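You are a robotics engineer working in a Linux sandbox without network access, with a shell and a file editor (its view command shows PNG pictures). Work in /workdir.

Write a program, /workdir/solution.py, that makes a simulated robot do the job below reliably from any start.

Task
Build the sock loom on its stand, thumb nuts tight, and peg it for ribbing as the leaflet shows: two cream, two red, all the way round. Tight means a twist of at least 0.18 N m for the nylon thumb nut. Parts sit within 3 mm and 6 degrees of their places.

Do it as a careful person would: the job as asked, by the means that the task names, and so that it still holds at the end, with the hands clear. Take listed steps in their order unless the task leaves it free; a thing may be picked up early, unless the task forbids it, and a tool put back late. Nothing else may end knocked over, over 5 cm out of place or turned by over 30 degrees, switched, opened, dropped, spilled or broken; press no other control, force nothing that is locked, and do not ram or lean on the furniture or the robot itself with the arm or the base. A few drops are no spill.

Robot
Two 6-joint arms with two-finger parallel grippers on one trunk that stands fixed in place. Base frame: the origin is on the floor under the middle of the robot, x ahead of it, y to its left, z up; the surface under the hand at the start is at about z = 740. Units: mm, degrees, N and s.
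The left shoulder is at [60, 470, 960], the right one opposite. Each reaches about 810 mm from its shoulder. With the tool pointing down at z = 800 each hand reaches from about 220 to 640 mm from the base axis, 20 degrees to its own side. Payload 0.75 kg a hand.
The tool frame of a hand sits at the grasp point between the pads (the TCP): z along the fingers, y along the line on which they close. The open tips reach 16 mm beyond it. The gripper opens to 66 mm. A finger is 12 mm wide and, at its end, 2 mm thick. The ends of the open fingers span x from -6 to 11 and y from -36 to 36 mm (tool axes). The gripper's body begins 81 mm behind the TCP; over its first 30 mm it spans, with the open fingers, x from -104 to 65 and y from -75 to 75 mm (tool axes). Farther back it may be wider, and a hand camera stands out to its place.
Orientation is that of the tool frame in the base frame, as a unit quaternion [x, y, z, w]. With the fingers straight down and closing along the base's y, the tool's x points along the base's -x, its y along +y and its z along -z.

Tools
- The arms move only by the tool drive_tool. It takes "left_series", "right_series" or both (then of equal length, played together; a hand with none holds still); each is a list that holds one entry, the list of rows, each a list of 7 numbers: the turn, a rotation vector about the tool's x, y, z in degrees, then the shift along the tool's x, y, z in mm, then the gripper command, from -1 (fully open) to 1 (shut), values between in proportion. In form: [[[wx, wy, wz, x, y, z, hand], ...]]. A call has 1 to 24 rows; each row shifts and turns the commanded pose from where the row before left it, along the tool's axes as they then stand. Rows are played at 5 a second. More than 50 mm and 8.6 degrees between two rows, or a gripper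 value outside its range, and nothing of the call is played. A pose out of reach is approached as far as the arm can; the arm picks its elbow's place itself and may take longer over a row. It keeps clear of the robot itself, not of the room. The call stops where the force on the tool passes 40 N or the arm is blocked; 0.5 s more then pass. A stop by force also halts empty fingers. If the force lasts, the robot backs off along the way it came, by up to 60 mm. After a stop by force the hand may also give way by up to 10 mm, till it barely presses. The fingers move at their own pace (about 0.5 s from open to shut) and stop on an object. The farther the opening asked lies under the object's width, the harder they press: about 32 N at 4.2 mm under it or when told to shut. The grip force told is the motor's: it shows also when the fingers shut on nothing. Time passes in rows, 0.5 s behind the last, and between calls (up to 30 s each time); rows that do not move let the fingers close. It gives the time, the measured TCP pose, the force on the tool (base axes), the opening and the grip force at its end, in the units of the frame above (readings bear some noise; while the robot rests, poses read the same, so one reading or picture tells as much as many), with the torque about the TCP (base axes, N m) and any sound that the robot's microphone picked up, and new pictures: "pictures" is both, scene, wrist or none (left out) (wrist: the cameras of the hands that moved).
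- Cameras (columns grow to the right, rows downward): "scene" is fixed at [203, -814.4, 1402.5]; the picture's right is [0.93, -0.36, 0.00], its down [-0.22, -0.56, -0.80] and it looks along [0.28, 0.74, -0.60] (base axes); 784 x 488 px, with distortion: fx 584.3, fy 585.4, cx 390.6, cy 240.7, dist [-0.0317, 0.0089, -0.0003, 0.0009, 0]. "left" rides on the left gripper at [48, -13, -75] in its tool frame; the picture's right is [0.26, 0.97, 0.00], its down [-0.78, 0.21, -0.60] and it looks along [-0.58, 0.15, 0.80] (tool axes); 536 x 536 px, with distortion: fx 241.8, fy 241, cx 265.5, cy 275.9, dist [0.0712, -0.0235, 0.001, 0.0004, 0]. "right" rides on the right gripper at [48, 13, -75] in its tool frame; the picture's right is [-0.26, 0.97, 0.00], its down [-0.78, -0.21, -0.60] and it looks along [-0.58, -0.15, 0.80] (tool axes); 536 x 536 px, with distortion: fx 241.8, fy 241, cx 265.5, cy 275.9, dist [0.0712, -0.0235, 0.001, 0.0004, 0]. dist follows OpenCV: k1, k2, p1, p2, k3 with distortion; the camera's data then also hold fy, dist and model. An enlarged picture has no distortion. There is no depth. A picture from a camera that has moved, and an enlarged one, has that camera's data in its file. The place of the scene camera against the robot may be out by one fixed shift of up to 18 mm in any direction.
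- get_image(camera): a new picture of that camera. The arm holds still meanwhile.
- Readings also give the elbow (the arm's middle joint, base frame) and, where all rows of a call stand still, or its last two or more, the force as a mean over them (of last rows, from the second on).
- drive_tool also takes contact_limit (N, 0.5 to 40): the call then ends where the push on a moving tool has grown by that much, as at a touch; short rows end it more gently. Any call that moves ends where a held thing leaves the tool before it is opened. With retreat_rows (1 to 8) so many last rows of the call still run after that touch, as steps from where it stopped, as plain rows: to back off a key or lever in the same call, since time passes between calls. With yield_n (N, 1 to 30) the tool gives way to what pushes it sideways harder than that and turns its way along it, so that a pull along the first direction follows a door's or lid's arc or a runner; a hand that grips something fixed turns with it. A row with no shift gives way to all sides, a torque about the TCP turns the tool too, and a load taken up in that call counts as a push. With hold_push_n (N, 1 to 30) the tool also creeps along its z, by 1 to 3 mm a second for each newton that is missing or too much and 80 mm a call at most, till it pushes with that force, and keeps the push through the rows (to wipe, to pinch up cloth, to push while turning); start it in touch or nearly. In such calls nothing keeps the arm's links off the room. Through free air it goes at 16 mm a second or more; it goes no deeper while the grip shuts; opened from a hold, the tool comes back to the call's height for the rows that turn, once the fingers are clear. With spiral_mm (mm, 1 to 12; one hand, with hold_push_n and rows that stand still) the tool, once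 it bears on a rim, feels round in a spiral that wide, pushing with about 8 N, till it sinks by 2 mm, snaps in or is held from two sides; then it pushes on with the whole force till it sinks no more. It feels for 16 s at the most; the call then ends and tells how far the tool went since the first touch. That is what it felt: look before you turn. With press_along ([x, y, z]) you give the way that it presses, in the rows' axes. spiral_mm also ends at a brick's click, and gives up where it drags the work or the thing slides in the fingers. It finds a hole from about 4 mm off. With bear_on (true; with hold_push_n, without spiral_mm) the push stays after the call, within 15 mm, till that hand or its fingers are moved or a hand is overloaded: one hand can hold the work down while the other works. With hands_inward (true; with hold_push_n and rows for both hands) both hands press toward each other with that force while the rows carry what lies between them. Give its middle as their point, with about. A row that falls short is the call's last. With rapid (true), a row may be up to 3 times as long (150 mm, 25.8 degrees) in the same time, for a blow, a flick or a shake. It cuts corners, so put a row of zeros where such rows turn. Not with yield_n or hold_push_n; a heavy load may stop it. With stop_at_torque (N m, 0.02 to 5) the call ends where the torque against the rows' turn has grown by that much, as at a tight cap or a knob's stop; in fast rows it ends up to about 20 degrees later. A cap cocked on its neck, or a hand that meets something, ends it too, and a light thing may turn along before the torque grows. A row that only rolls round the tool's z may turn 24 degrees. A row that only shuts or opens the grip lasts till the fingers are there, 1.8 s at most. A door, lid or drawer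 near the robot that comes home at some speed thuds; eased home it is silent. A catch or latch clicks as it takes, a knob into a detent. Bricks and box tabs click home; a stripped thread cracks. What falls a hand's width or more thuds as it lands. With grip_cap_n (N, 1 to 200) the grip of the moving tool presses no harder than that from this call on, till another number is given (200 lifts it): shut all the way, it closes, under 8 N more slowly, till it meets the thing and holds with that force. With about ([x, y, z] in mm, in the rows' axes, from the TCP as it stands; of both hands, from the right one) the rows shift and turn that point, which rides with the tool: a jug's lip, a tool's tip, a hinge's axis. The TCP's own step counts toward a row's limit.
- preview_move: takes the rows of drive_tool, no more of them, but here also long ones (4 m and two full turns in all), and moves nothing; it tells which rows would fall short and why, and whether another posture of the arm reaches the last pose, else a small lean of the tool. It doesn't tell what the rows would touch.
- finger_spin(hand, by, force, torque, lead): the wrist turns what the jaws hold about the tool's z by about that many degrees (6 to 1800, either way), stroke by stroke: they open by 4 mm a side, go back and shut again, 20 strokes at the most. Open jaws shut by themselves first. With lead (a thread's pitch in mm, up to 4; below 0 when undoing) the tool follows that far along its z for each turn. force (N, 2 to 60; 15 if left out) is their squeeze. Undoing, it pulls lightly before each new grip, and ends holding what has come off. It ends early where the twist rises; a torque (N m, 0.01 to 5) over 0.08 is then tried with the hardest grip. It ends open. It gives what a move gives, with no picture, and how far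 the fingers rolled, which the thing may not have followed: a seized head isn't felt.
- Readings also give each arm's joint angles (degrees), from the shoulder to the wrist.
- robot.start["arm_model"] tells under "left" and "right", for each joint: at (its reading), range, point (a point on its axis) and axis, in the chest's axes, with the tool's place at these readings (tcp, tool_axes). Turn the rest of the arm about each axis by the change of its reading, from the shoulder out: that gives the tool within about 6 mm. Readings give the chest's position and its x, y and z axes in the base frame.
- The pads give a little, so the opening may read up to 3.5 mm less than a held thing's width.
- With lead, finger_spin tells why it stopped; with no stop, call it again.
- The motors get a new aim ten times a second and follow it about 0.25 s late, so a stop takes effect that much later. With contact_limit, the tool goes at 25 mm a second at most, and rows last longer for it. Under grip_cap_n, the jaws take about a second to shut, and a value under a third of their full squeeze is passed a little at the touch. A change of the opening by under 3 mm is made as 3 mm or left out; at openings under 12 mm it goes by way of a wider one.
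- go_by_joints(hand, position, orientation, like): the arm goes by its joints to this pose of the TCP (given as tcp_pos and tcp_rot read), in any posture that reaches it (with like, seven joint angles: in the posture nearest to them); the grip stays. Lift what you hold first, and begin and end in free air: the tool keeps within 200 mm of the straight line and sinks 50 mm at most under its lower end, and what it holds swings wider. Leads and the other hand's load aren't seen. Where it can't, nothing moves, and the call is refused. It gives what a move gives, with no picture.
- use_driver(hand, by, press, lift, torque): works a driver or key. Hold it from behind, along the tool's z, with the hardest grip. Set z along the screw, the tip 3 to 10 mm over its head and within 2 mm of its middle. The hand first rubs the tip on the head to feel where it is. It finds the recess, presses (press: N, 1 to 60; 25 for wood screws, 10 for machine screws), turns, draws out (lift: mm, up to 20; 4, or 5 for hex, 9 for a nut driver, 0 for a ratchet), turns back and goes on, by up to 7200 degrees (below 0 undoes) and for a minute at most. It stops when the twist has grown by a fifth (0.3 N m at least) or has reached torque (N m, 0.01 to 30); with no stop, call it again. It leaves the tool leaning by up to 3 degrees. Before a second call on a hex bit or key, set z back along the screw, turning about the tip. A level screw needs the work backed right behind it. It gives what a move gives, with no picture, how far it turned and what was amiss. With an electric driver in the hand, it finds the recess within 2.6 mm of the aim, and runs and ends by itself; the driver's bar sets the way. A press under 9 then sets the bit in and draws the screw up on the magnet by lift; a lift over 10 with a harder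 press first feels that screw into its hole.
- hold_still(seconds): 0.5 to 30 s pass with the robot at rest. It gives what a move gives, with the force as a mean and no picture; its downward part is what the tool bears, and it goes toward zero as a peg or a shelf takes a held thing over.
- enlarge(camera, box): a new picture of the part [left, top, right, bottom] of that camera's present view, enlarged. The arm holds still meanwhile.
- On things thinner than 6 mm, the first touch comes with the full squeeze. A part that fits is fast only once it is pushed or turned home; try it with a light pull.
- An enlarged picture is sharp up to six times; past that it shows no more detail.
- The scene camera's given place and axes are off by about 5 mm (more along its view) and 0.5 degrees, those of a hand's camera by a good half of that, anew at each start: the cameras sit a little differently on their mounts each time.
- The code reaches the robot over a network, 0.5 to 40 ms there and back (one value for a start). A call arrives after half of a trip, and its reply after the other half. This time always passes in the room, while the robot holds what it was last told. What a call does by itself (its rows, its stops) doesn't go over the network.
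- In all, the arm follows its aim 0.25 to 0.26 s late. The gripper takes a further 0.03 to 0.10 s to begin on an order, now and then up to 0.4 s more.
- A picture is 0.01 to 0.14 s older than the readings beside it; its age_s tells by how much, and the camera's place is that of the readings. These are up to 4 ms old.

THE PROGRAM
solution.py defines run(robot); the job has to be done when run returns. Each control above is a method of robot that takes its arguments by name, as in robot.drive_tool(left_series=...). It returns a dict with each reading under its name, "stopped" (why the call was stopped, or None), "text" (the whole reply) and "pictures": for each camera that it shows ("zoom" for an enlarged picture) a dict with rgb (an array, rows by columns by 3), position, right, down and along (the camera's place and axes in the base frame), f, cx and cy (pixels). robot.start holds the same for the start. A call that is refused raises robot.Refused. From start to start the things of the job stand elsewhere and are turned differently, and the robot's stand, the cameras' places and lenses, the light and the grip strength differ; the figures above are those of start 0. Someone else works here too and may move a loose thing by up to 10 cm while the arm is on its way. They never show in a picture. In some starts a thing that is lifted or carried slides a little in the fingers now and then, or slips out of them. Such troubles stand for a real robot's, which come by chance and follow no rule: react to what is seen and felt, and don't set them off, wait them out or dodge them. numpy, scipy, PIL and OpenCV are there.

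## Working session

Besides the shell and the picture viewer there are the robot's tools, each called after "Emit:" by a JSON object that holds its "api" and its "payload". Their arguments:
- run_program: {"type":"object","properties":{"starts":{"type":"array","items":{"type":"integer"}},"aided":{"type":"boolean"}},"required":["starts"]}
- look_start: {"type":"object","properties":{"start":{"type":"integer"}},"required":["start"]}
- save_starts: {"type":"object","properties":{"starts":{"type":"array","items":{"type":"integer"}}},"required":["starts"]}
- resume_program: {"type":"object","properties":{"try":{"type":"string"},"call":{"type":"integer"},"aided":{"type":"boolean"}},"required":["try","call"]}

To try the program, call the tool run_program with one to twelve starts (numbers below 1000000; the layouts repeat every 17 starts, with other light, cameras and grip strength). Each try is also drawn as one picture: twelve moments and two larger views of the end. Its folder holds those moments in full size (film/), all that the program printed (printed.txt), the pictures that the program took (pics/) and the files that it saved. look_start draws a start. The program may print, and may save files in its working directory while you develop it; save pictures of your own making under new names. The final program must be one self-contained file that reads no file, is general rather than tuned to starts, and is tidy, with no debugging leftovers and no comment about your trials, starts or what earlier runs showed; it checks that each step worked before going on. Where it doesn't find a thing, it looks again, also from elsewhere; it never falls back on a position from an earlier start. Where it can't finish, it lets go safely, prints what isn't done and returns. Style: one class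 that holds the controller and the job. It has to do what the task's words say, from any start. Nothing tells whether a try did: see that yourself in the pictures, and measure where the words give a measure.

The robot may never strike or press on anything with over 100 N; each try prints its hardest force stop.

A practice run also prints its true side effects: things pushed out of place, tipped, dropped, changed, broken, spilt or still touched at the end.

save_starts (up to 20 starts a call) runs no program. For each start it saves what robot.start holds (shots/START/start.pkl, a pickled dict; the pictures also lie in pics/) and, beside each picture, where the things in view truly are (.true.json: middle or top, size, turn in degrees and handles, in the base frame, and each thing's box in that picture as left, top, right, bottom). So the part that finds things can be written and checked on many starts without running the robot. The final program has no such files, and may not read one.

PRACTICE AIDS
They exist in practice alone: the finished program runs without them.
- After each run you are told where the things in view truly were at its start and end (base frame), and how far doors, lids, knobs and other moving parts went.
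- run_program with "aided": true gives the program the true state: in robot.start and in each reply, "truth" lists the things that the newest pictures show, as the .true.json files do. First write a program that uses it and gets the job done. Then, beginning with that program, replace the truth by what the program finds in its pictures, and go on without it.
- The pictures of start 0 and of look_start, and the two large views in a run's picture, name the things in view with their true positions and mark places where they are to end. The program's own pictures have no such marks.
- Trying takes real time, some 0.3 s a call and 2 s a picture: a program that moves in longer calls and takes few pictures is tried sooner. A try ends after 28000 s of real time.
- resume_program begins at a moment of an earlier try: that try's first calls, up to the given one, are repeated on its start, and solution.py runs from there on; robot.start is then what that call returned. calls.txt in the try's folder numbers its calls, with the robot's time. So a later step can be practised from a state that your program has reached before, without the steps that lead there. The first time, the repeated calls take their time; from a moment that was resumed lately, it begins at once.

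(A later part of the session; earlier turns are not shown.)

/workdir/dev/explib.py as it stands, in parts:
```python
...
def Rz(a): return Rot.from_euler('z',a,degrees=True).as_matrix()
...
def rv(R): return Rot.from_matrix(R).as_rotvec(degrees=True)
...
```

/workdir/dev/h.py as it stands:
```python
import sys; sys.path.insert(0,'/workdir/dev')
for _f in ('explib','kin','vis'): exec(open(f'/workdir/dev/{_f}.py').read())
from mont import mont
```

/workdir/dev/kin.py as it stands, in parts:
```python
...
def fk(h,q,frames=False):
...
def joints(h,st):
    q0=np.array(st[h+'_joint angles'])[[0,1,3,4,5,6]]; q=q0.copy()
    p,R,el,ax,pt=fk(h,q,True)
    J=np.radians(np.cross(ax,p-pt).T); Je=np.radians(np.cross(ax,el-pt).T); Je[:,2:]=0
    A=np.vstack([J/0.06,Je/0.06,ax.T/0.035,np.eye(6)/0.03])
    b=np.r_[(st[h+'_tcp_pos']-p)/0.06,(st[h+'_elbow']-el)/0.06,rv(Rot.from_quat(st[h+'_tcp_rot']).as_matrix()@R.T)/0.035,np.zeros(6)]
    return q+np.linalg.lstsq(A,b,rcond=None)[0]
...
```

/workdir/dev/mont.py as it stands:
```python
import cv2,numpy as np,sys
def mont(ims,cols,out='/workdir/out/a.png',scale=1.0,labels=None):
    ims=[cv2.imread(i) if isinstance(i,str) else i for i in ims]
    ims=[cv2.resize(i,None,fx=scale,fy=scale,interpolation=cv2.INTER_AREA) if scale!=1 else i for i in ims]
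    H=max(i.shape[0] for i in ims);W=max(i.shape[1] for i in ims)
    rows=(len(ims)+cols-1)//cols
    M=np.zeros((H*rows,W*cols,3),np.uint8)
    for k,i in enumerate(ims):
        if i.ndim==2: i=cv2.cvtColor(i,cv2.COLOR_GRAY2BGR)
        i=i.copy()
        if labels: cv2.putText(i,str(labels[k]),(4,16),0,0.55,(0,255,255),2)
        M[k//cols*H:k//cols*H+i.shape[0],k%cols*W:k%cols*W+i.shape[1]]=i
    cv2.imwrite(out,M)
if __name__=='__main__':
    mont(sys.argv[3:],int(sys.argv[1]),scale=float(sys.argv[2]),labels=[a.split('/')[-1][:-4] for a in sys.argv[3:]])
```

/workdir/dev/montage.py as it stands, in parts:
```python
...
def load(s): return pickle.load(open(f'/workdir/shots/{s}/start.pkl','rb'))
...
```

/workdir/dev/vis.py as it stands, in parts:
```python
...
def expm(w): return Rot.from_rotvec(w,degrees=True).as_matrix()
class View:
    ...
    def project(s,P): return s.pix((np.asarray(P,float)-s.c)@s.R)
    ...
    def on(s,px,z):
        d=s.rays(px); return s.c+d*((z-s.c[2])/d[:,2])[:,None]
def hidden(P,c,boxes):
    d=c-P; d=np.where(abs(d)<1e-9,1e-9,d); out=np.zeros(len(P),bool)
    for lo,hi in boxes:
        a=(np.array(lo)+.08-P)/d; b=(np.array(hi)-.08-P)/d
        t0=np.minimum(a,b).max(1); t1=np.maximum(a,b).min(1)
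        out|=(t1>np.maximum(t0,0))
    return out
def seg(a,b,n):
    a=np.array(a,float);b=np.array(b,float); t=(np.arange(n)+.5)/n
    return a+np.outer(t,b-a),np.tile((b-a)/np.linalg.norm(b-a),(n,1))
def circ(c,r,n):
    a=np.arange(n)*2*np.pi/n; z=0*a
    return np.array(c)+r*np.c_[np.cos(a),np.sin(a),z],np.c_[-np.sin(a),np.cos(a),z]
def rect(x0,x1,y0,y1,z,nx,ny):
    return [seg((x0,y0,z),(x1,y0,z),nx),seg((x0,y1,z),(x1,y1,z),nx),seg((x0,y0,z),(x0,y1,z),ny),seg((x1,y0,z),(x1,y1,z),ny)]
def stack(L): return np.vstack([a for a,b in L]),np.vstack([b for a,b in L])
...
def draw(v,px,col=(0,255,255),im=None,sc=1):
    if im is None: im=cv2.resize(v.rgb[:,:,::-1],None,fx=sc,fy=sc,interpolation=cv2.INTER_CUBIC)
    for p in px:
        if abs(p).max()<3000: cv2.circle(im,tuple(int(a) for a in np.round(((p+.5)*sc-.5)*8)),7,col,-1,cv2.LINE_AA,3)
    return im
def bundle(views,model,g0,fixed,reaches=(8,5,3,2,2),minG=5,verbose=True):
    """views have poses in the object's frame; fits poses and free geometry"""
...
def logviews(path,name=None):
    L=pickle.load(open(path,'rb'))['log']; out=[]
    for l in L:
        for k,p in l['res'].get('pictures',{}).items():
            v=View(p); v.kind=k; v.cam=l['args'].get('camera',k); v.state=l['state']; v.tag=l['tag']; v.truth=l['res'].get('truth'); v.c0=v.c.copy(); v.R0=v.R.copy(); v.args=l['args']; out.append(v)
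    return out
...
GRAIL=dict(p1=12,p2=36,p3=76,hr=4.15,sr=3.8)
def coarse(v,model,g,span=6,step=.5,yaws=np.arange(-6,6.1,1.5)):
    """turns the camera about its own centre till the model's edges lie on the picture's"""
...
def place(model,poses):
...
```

View /workdir/out/a.png

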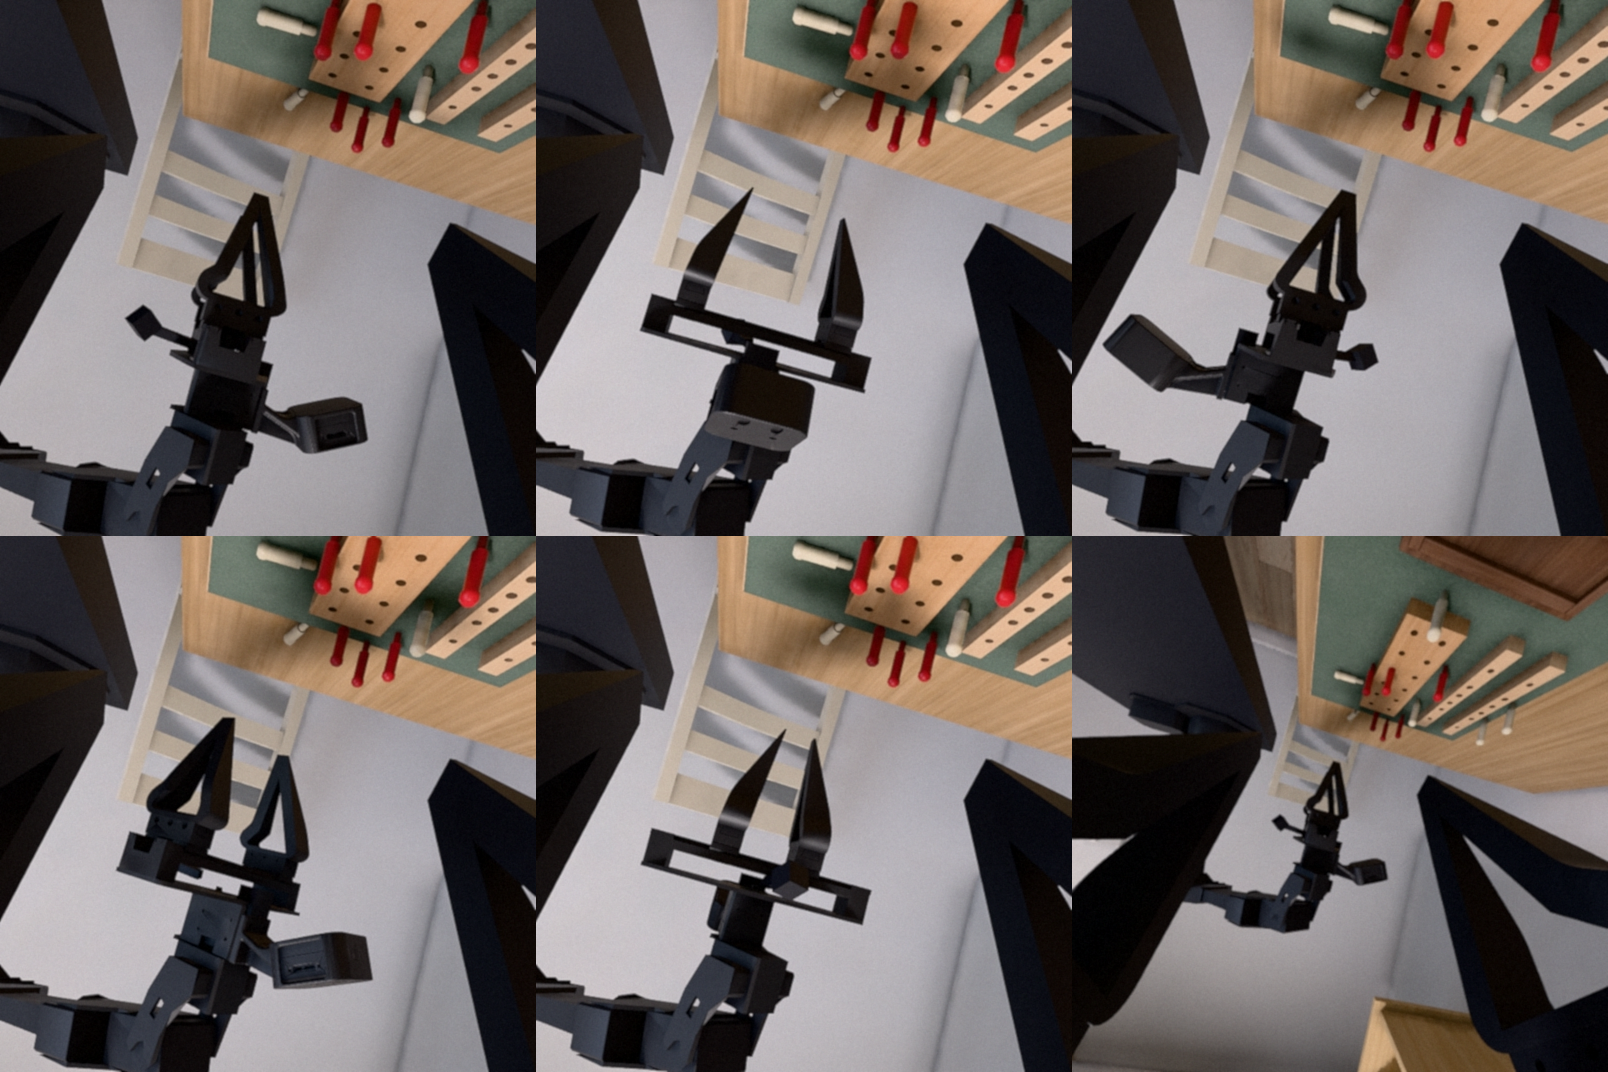

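View /workdir/out/b.png

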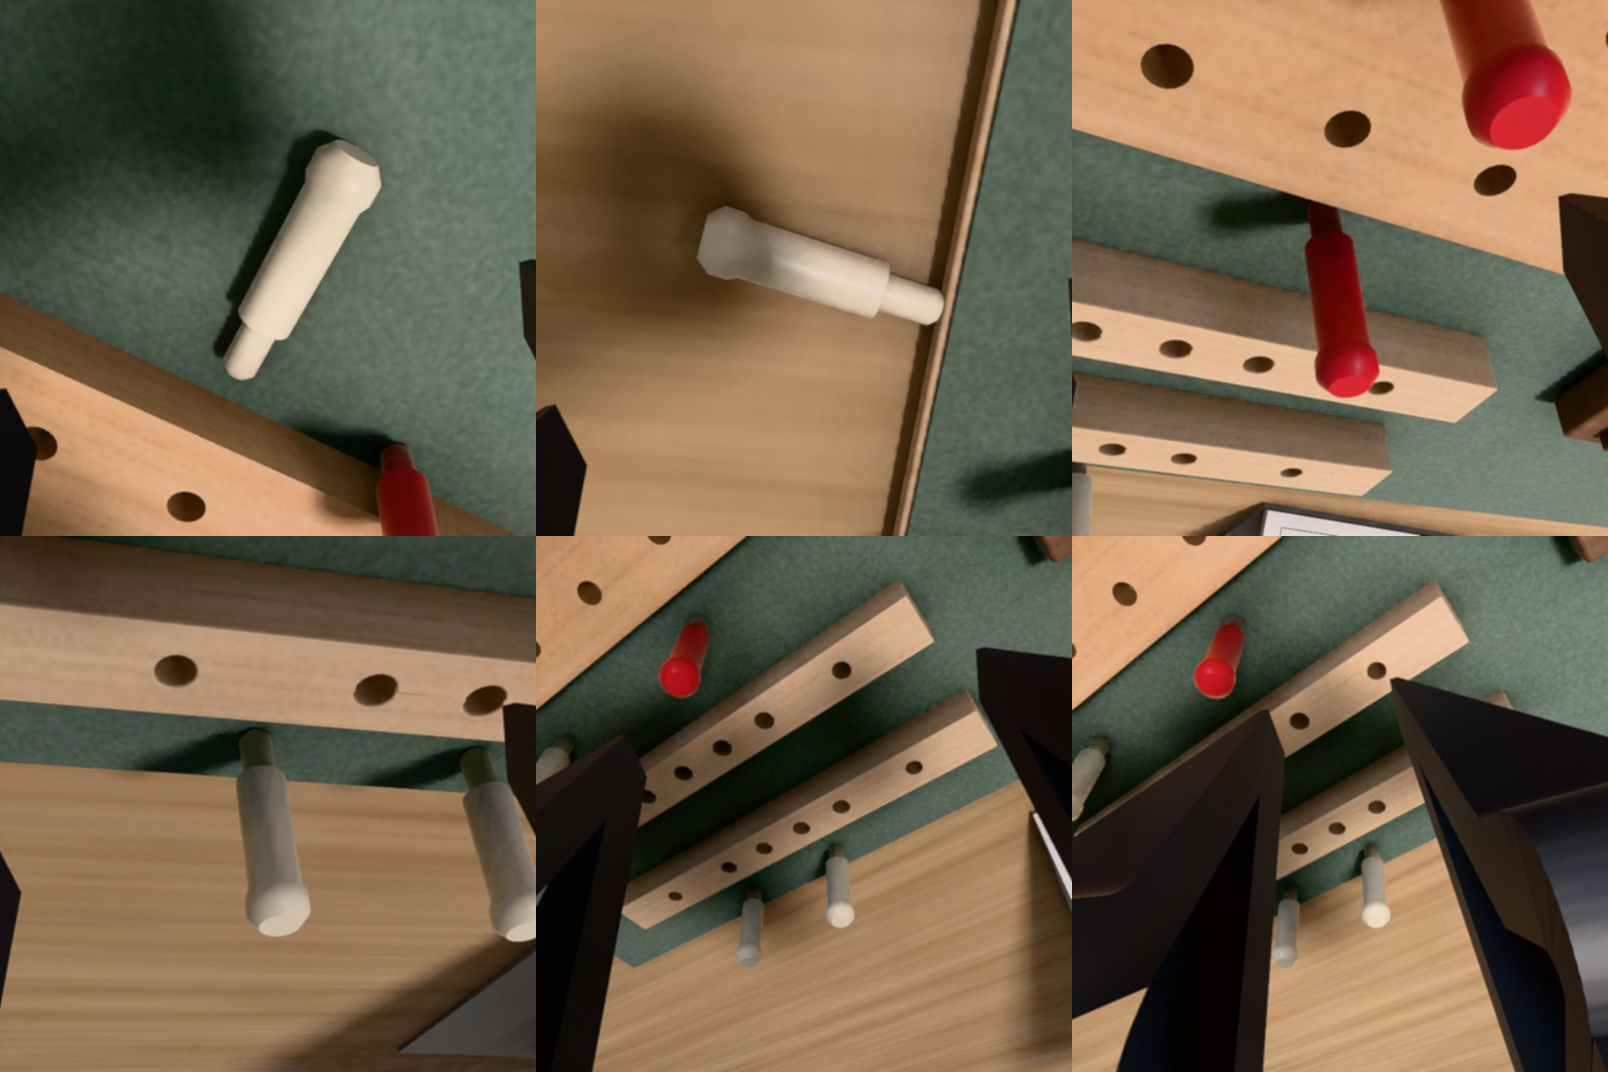

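```bash
cd /workdir; cat > dev/a7.py <<'E'
exec(open('/workdir/dev/h.py').read())
V=logviews('/workdir/runs/006_start8/log.pkl'); W=logviews('/workdir/runs/006_start10/log.pkl')
S=[v.rgb[:,:,::-1] for v in W if v.tag=='stand' and v.kind=='zoom']
mont([S[i] for i in (0,1,2,5,6)]+[v.rgb[:,:,::-1] for v in W if v.tag=='nuts'],3)
E
python3 dev/a7.py
```

```text
(no output)
```

View /workdir/out/a.png

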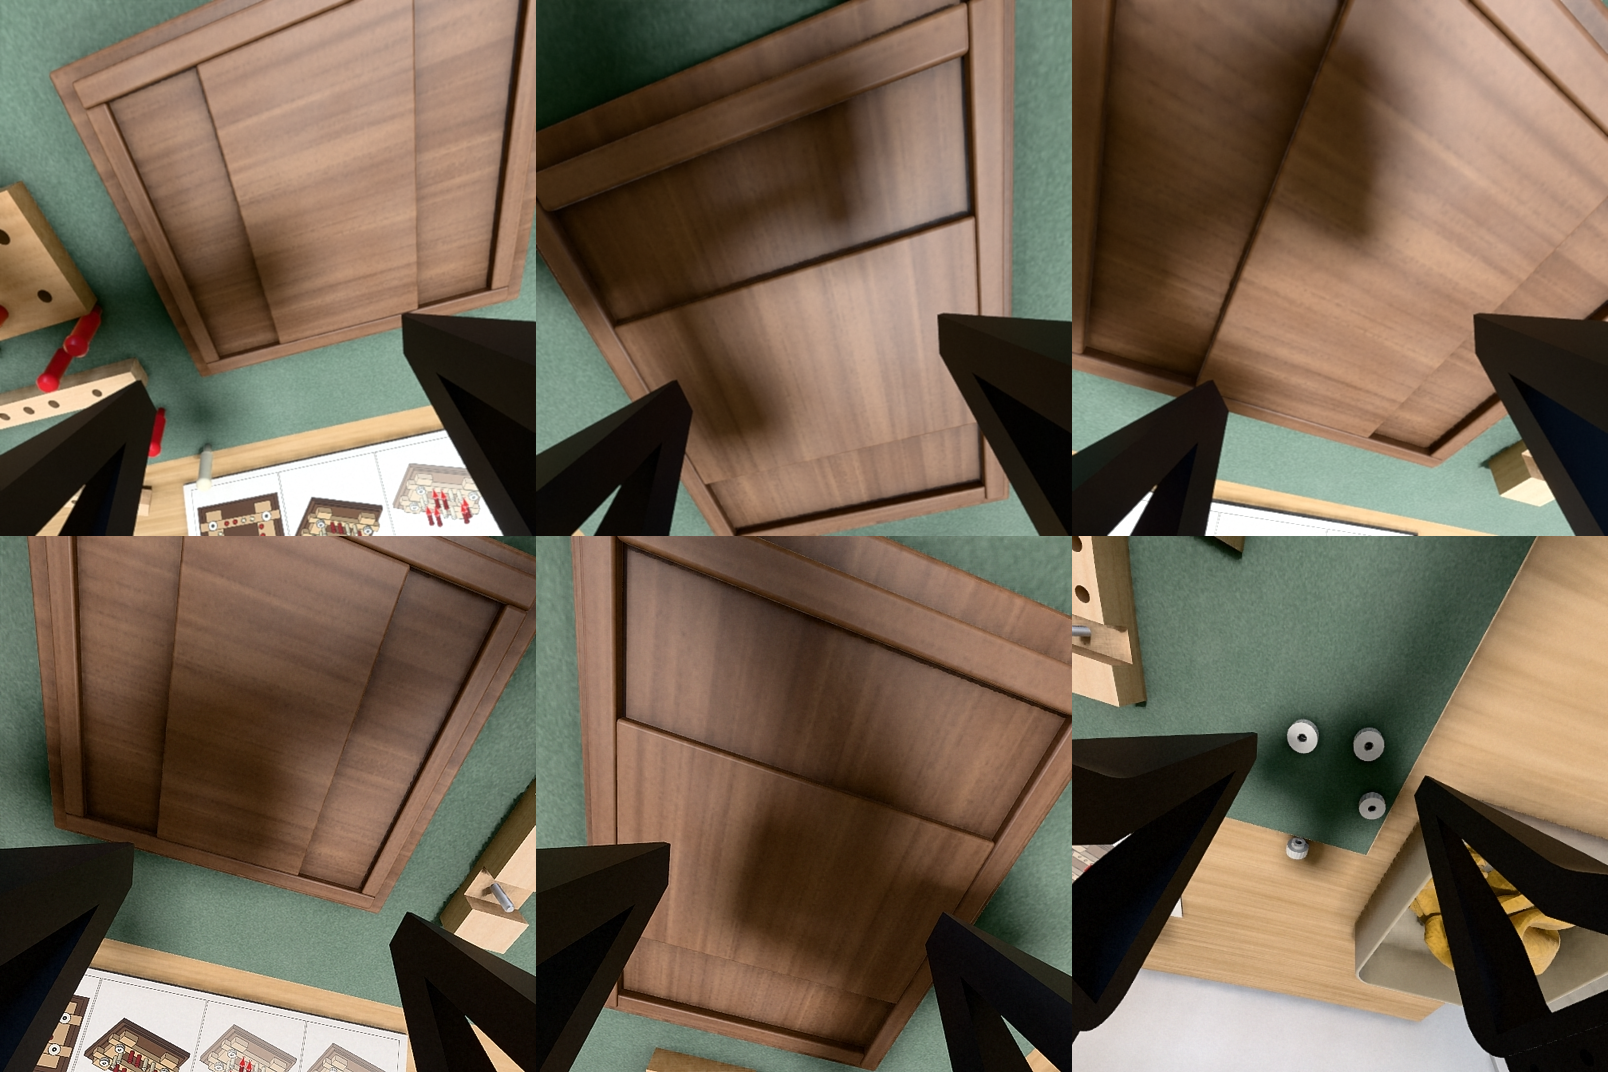

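```bash
cd /workdir; cat >> dev/vis.py <<'E'
def standmodel(g):
    X,Y=g['X'],g['Y']; t,H,fx,fy,ix,iy,my,mz=[g[k] for k in 't H fx fy ix iy my mz'.split()]
    E=rect(-X,X,-Y,Y,t,24,30)+rect(-g['X0'],g['X0'],-g['Y0'],g['Y0'],0,16,20)+rect(-fx,fx,-fy,fy,H,20,24)+rect(-ix,ix,-iy,iy,H,20,24)
    for s in (-1,1):
        E+=[seg((-ix,s*my,mz),(ix,s*my,mz),20),seg((-ix,s*g['my0'],t),(ix,s*g['my0'],t),16),seg((-ix,s*g['iy0'],t),(ix,s*g['iy0'],t),16)]
        for u in (-1,1): E.append(seg((u*g['ix0'],s*my,t),(u*g['ix0'],s*iy,t),8))
    B=[((-X,-Y,0),(X,Y,t)),((-ix,-my,0),(ix,my,mz)),((-fx,-fy,0),(fx,-iy,H)),((-fx,iy,0),(fx,fy,H)),((-fx,-fy,0),(-ix,fy,H)),((ix,-fy,0),(fx,fy,H))]
    return (*stack(E),B)
def calib(h,obs):
    """obs: (state,c0,R0,c,R)"""
    pre=[]
    for st,c0,R0,c,R in obs:
        q=joints(h,st); p,Rt=fk(h,q); pre.append((q,Rt.T@(c0-p),Rt.T@R0,c,R))
    def res(x):
        out=[]
        for q,lc,lR,c,R in pre:
            p2,R2=fk(h,q+x[:6]); out.append(np.r_[p2+R2@(lc+x[6:9])-c,3*rv(R2@expm(x[9:12])@lR@R.T)])
        return np.array(out)
    f=least_squares(lambda x:np.r_[res(x).ravel(),x*np.r_[.5,.5,.5,.15,.3,.1,[.2]*3,[1.5]*3]],np.zeros(12),loss='cauchy')
    return f.x,res(f.x)
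def correct(v,x):
    h=v.cam; q=joints(h,v.state); p,Rt=fk(h,q); p2,R2=fk(h,q+x[:6])
    v.c=p2+R2@(Rt.T@(v.c0-p)+x[6:9]); v.R=R2@expm(x[9:12])@Rt.T@v.R0; v.tp,v.tR=p2,R2
E
cat > dev/a8.py <<'E'
exec(open('/workdir/dev/h.py').read())
CAL={}; ALL=[]
for s in (10,8):
    V=logviews(f'/workdir/runs/006_start{s}/log.pkl')
    T=pickle.load(open(f'/workdir/runs/006_start{s}/log.pkl','rb'))['start']['truth']
    m=place(railmodel,[(Rz(t['yaw']+90),np.array(t['centre'])-[0,0,10]) for t in T if 'rail' in t['name']])
    VV=[v for v in V if v.tag=='rails']
    for v in VV:
        coarse(v,m,GRAIL,span=7,step=.7); bundle([v],m,GRAIL,GRAIL,verbose=False,reaches=(6,4,3,2,2))
    x,r=calib('right',[(v.state,v.c0,v.R0,v.c,v.R) for v in VV]); print(x,abs(r).mean(0)); CAL[s]=x
    S=[v for v in V if v.tag=='stand' and v.cam=='right' and v.kind=='zoom']
    for v in S: correct(v,x)
    g=dict(X=92,Y=115,X0=92,Y0=115,t=15,H=25,fx=86,fy=103,ix=76,iy=93,my=47,mz=20,my0=47,iy0=93,ix0=76)
    # stand place from the brown blob
    v=S[0]; xs=np.arange(300,620,2.);ys=np.arange(-150,320,2.); G=np.stack(np.meshgrid(xs,ys,indexing='ij'),-1)
    px=v.project(np.dstack([G,np.full(G.shape[:2],764.)])).astype('f4')
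    cv2.imwrite(f'/workdir/out/t{s}.png',cv2.resize(cv2.remap(v.rgb[:,:,::-1],px[...,0],px[...,1],1),None,fx=2,fy=2))
    c=np.array({10:[450,50,749],8:[450,150,749]}[s])
    for v in S:
        v.c=v.c-c; c1,R1=v.c.copy(),v.R.copy(); coarse(v,standmodel,g,span=4,step=.4,yaws=[-1,0,1]); bundle([v],standmodel,g,g,verbose=False,reaches=(8,5,3))
        print(v.c-c1,rv(v.R@R1.T))
    ALL+=S
g=bundle(ALL,standmodel,g,['X0','Y0'],reaches=(8,6,4,3,2,2),minG=3)
P,T,B=standmodel(g)
mont([draw(v,v.project(P[~hidden(P,v.c,B)])) for v in ALL[:4]+ALL[5:7]],3)
pickle.dump(CAL,open('/workdir/out/cal6.pkl','wb'))
E
python3 dev/a8.py
```

```text
[ 0.01  0.55 -0.95 -0.37  1.75  1.47 -0.41 -1.77  1.14  0.07  0.01  0.03] [0.37 0.32 0.61 0.19 0.36 0.45]
[14.32 35.26 10.73] [-1.92  1.04  0.08]
[ 0.7  -2.88  2.51] [ 4.08 -1.29 -1.41]
[2.97 1.32 4.66] [3.28 0.26 0.11]
[16.67  8.51  7.13] [ 1.89  2.9  -1.76]
[12.62  1.43 -1.26] [-2.58 -0.92  1.17]
[ 0.67  1.06 -1.04 -2.23  0.62  2.14  3.78  0.18 -5.42 -0.04 -0.36  0.02] [0.39 0.33 0.35 0.17 0.25 0.08]
[11.39 25.6  16.17] [-0.86 -0.45 -0.18]
[ 7.89 16.77  8.55] [-0.74 -0.68 -0.13]
[ 4.26  6.46 10.32] [1.83 1.25 1.71]
[  6.51 -24.82 -54.51] [ 8.9  -0.65  0.03]
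[ 23.65  20.56 -19.48] [-0.22  8.03  0.21]
{'X': 93.0, 'Y': 115.59, 't': 18.45, 'H': 31.06, 'fx': 87.12, 'fy': 103.54, 'ix': 77.05, 'iy': 93.41, 'my': 48.26, 'mz': 29.61, 'my0': 46.81, 'iy0': 93.76, 'ix0': 78.89} med res 0.25397717593332764 941
```

View /workdir/out/a.png

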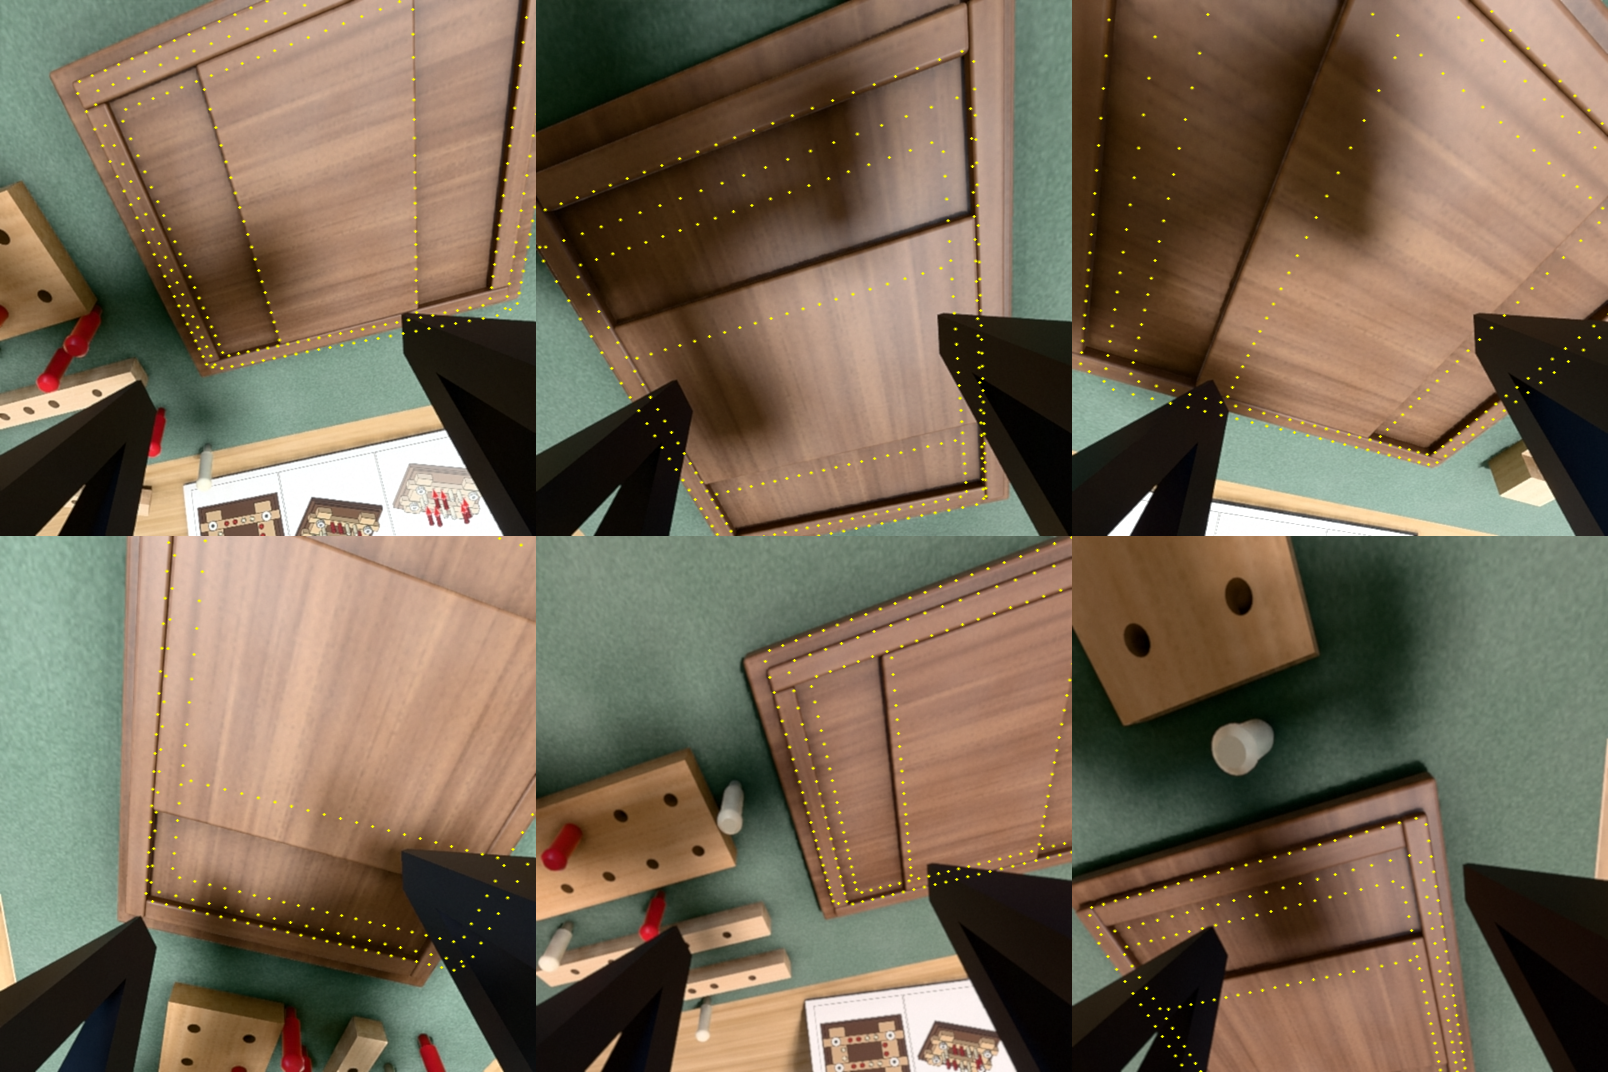

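```bash
cd /workdir; python3 - <<'E'
s=open('dev/a8.py').read()
s=s.replace("{10:[450,50,749],8:[450,150,749]}","{10:[435,20,749],8:[435,120,749]}").replace("coarse(v,standmodel,g,span=4,step=.4,yaws=[-1,0,1]); bundle([v],standmodel,g,g,verbose=False,reaches=(8,5,3))","").replace("        print(v.c-c1,rv(v.R@R1.T))\n","")
s=s.replace("g=bundle(ALL,standmodel,g,['X0','Y0'],reaches=(8,6,4,3,2,2),minG=3)","")
s=s.replace("ALL[:4]+ALL[5:7]],3)","[ALL[0],ALL[1],ALL[5],ALL[6]]],2)").replace("B)]))","B)]),sc=1.2)")
open('dev/a8.py','w').write(s)
E
python3 dev/a8.py
```

```text
[ 0.01  0.55 -0.95 -0.37  1.75  1.47 -0.41 -1.77  1.14  0.07  0.01  0.03] [0.37 0.32 0.61 0.19 0.36 0.45]
[ 0.67  1.06 -1.04 -2.23  0.62  2.14  3.78  0.18 -5.42 -0.04 -0.36  0.02] [0.39 0.33 0.35 0.17 0.25 0.08]
```

View /workdir/out/a.png

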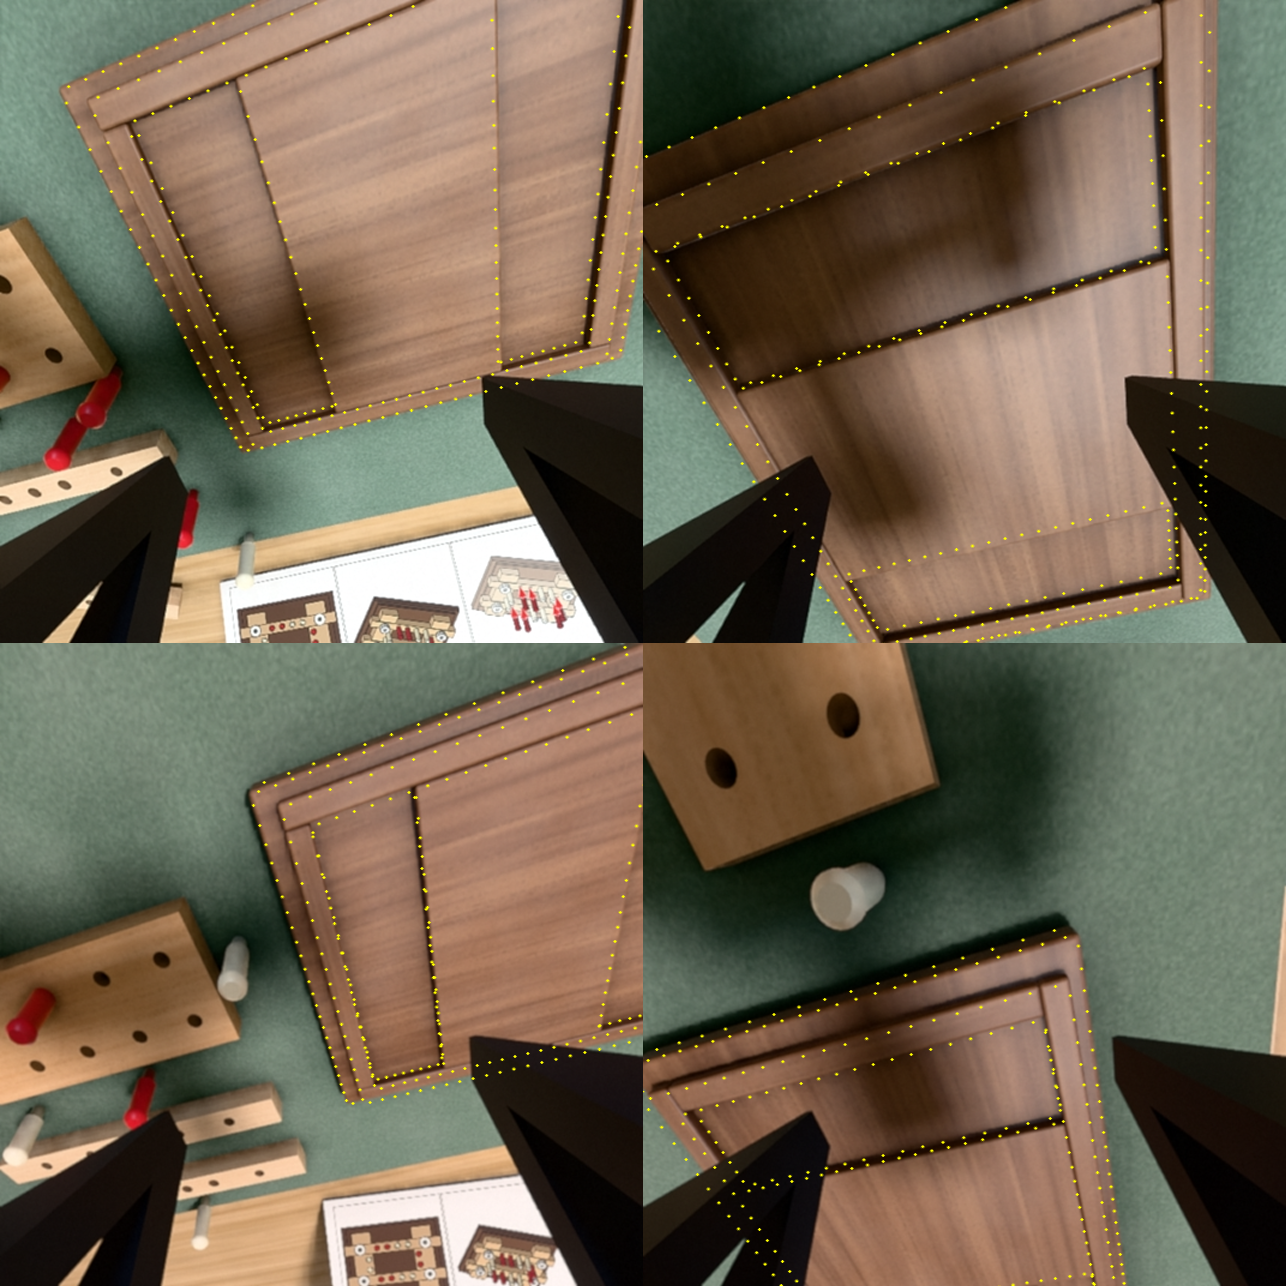

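```bash
cd /workdir; cat >> dev/a8.py <<'E'
for t,mz in ((17,24),(19,25),(15,22)):
    import copy
    A=[copy.copy(v) for v in ALL]
    g.update(t=t,mz=mz)
    g2=bundle(A,standmodel,g,['X','Y','H'],reaches=(5,4,3,2,2),minG=3)
print([ (a.c-v.c) for a,v in zip(A,ALL)])
E
python3 dev/a8.py
cat >> dev/vis.py <<'E'
def lathe(prof,c,rings=(),dens=1.5):
    """outline samples of a solid of revolution about z, seen from c; prof: (z,r) pairs"""
    Ps=[];Ts=[]; rho=np.hypot(c[0],c[1]); az=np.arctan2(c[1],c[0])
    for (z0,r0),(z1,r1) in zip(prof[:-1],prof[1:]):
        if z1-z0<.5: continue
        k=(r0+(r1-r0)/(z1-z0)*(c[2]-z0))/rho
        if abs(k)<1:
            for s in (-1,1):
                a=az+s*np.arccos(k); e=np.array([np.cos(a),np.sin(a),0])
                P,T=seg(e*r0+[0,0,z0],e*r1+[0,0,z1],max(1,int((z1-z0)/dens))); Ps.append(P);Ts.append(T)
    for i,(z,r) in enumerate(prof):
        P,T=circ((0,0,z),r,24); e=(P-[0,0,z])/r; d=c-P
        lo=(z-prof[i-1][0],prof[i-1][1]-r) if i else (0,-1); hi=(prof[i+1][0]-z,r-prof[i+1][1]) if i+1<len(prof) else (0,1)
        f0=(d*e).sum(1)*lo[0]+d[:,2]*lo[1]>0; f1=(d*e).sum(1)*hi[0]+d[:,2]*hi[1]>0
        k=(f0|f1) if i in rings else f0!=f1
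        Ps.append(P[k]);Ts.append(T[k])
    P,T=np.vstack(Ps),np.vstack(Ts)
    d=c-P; d/=np.linalg.norm(d,axis=1)[:,None]; Q=P[:,None]+d[:,None]*np.arange(.7,50,.7)[None,:,None]
    zs,rs=np.array(prof).T
    ins=np.hypot(Q[...,0],Q[...,1])<np.interp(Q[...,2],zs+np.arange(len(zs))*1e-6,rs,left=0,right=0)-.1
    k=~ins.any(1)
    return P[k],T[k]
E
cat > dev/a9.py <<'E'
exec(open('/workdir/dev/h.py').read())
CAL=pickle.load(open('/workdir/out/cal6.pkl','rb'))
V=[v for v in logviews('/workdir/runs/006_start8/log.pkl') if v.tag=='peg' and v.kind=='zoom']
ims=[]
for v,z,(a,b) in zip(V[:2],(755.5,746.5),(((347,153),(238,372)),((166,241),(401,309)))):
    correct(v,CAL[8]); A,B=v.on([a,b],z); print(A,B,np.linalg.norm(A-B))
    ax=(A-B)/np.linalg.norm(A-B); los=v.c-(A+B)/2; n=np.cross(ax,los); n/=np.linalg.norm(n)
    U,W=np.meshgrid(np.arange(-3,57,.05),np.arange(-10,10,.05)); px=v.project(B+U[...,None]*ax+W[...,None]*n).astype('f4')
    im=cv2.remap(v.rgb[:,:,::-1],px[...,0],px[...,1],cv2.INTER_CUBIC)
    for u in range(0,56,5): cv2.line(im,((u+3)*20,0),((u+3)*20,400),(255,255,0),1); cv2.putText(im,str(u),((u+3)*20,15),0,.5,(255,255,255))
    for w in (-7,-6,-4,4,6,7): cv2.line(im,(0,200+w*20),(1200,200+w*20),(0,255,255),1)
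    ims.append(im)
mont(ims,1)
E
python3 dev/a9.py
```

```text
[ 0.01  0.55 -0.95 -0.37  1.75  1.47 -0.41 -1.77  1.14  0.07  0.01  0.03] [0.37 0.32 0.61 0.19 0.36 0.45]
[ 0.67  1.06 -1.04 -2.23  0.62  2.14  3.78  0.18 -5.42 -0.04 -0.36  0.02] [0.39 0.33 0.35 0.17 0.25 0.08]
{'X0': 89.11, 'Y0': 114.5, 't': 17.76, 'fx': 85.72, 'fy': 104.02, 'ix': 75.56, 'iy': 93.43, 'my': 46.92, 'mz': 24.97, 'my0': 46.4, 'iy0': 93.35, 'ix0': 76.06} med res 0.2845389597343919 1750
{'X0': 88.46, 'Y0': 114.82, 't': 17.84, 'fx': 85.7, 'fy': 103.86, 'ix': 75.51, 'iy': 93.17, 'my': 47.11, 'mz': 23.99, 'my0': 46.93, 'iy0': 93.5, 'ix0': 76.35} med res 0.2735206130492722 1576
{'X0': 89.19, 'Y0': 114.46, 't': 17.89, 'fx': 85.75, 'fy': 104.05, 'ix': 75.69, 'iy': 93.48, 'my': 46.9, 'mz': 25.15, 'my0': 46.67, 'iy0': 93.34, 'ix0': 76.15} med res 0.28259280546562837 1763
[array([2.51, 0.02, 1.63]), array([1.16, 0.67, 1.81]), array([ 0.09, -0.11,  1.76]), array([ 1.71, -1.3 ,  2.42]), array([0.39, 0.46, 1.81]), array([ 1.36, -0.29,  2.47]), array([-3.73, -1.97, -0.2 ]), array([0.28, 1.23, 2.15]), array([ 2.86, -9.75,  8.16]), array([1.08, 0.61, 4.66])]
[ 316.27 -213.17  755.5 ] [ 368.39 -210.16  755.5 ] 52.20408506579651
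[ 379.58 -382.25  746.5 ] [ 390.01 -329.93  746.5 ] 53.34737794516868
```

View /workdir/out/a.png

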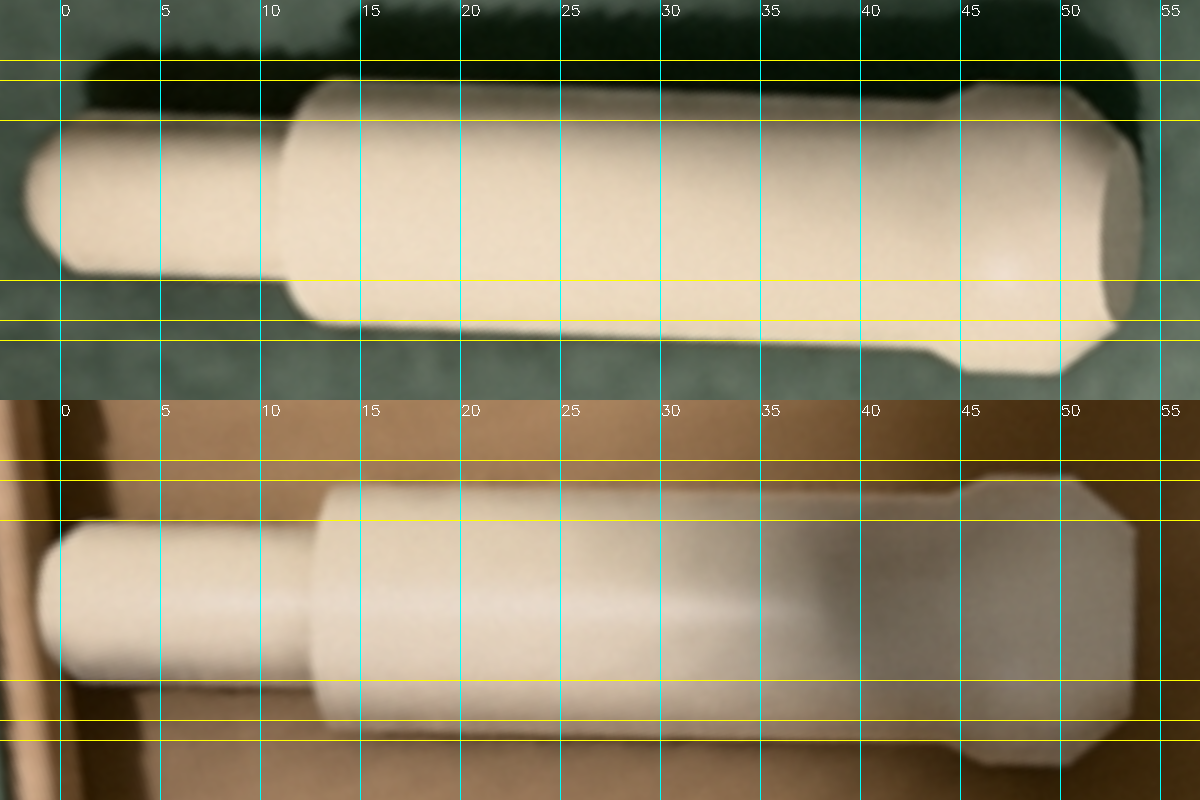

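```bash
cd /workdir; cat > dev/a10.py <<'E'
exec(open('/workdir/dev/h.py').read())
CAL=pickle.load(open('/workdir/out/cal6.pkl','rb'))
V=[v for v in logviews('/workdir/runs/006_start10/log.pkl') if v.tag=='side' and v.kind=='zoom']
ims=[]; sc=4
for v,(ax,off) in zip([V[0],V[4]],((0,33),(1,0))):
    p,R=fk('right',joints('right',v.state)+CAL[10][:6])
    cl=R.T@(v.c-p); print(cl)
    U,W=np.meshgrid(np.arange(-110,90,1/sc),np.arange(-190,40,1/sc)); L=np.zeros(U.shape+(3,)); L[...,ax]=U; L[...,2]=W; L[...,1-ax]=off*np.sign(cl[1-ax])*0
    px=v.project(p+L@R.T).astype('f4')
    im=cv2.remap(v.rgb[:,:,::-1],px[...,0],px[...,1],cv2.INTER_CUBIC); im=(255*(im/255.)**.55).astype('u1')
    for u in range(-100,90,20): cv2.line(im,((u+110)*sc,0),((u+110)*sc,2000),(255,255,0),1); cv2.putText(im,str(u),((u+110)*sc,15),0,.45,(0,0,255))
    for w in range(-180,40,20): cv2.line(im,(0,(w+190)*sc),(2000,(w+190)*sc),(255,255,0),1); cv2.putText(im,str(w),(0,(w+190)*sc),0,.45,(0,0,255))
    ims.append(im)
mont(ims,2)
E
python3 dev/a10.py
```

```text
[ 40.77 354.02 -77.04]
[348.67 -37.54 -78.85]
```

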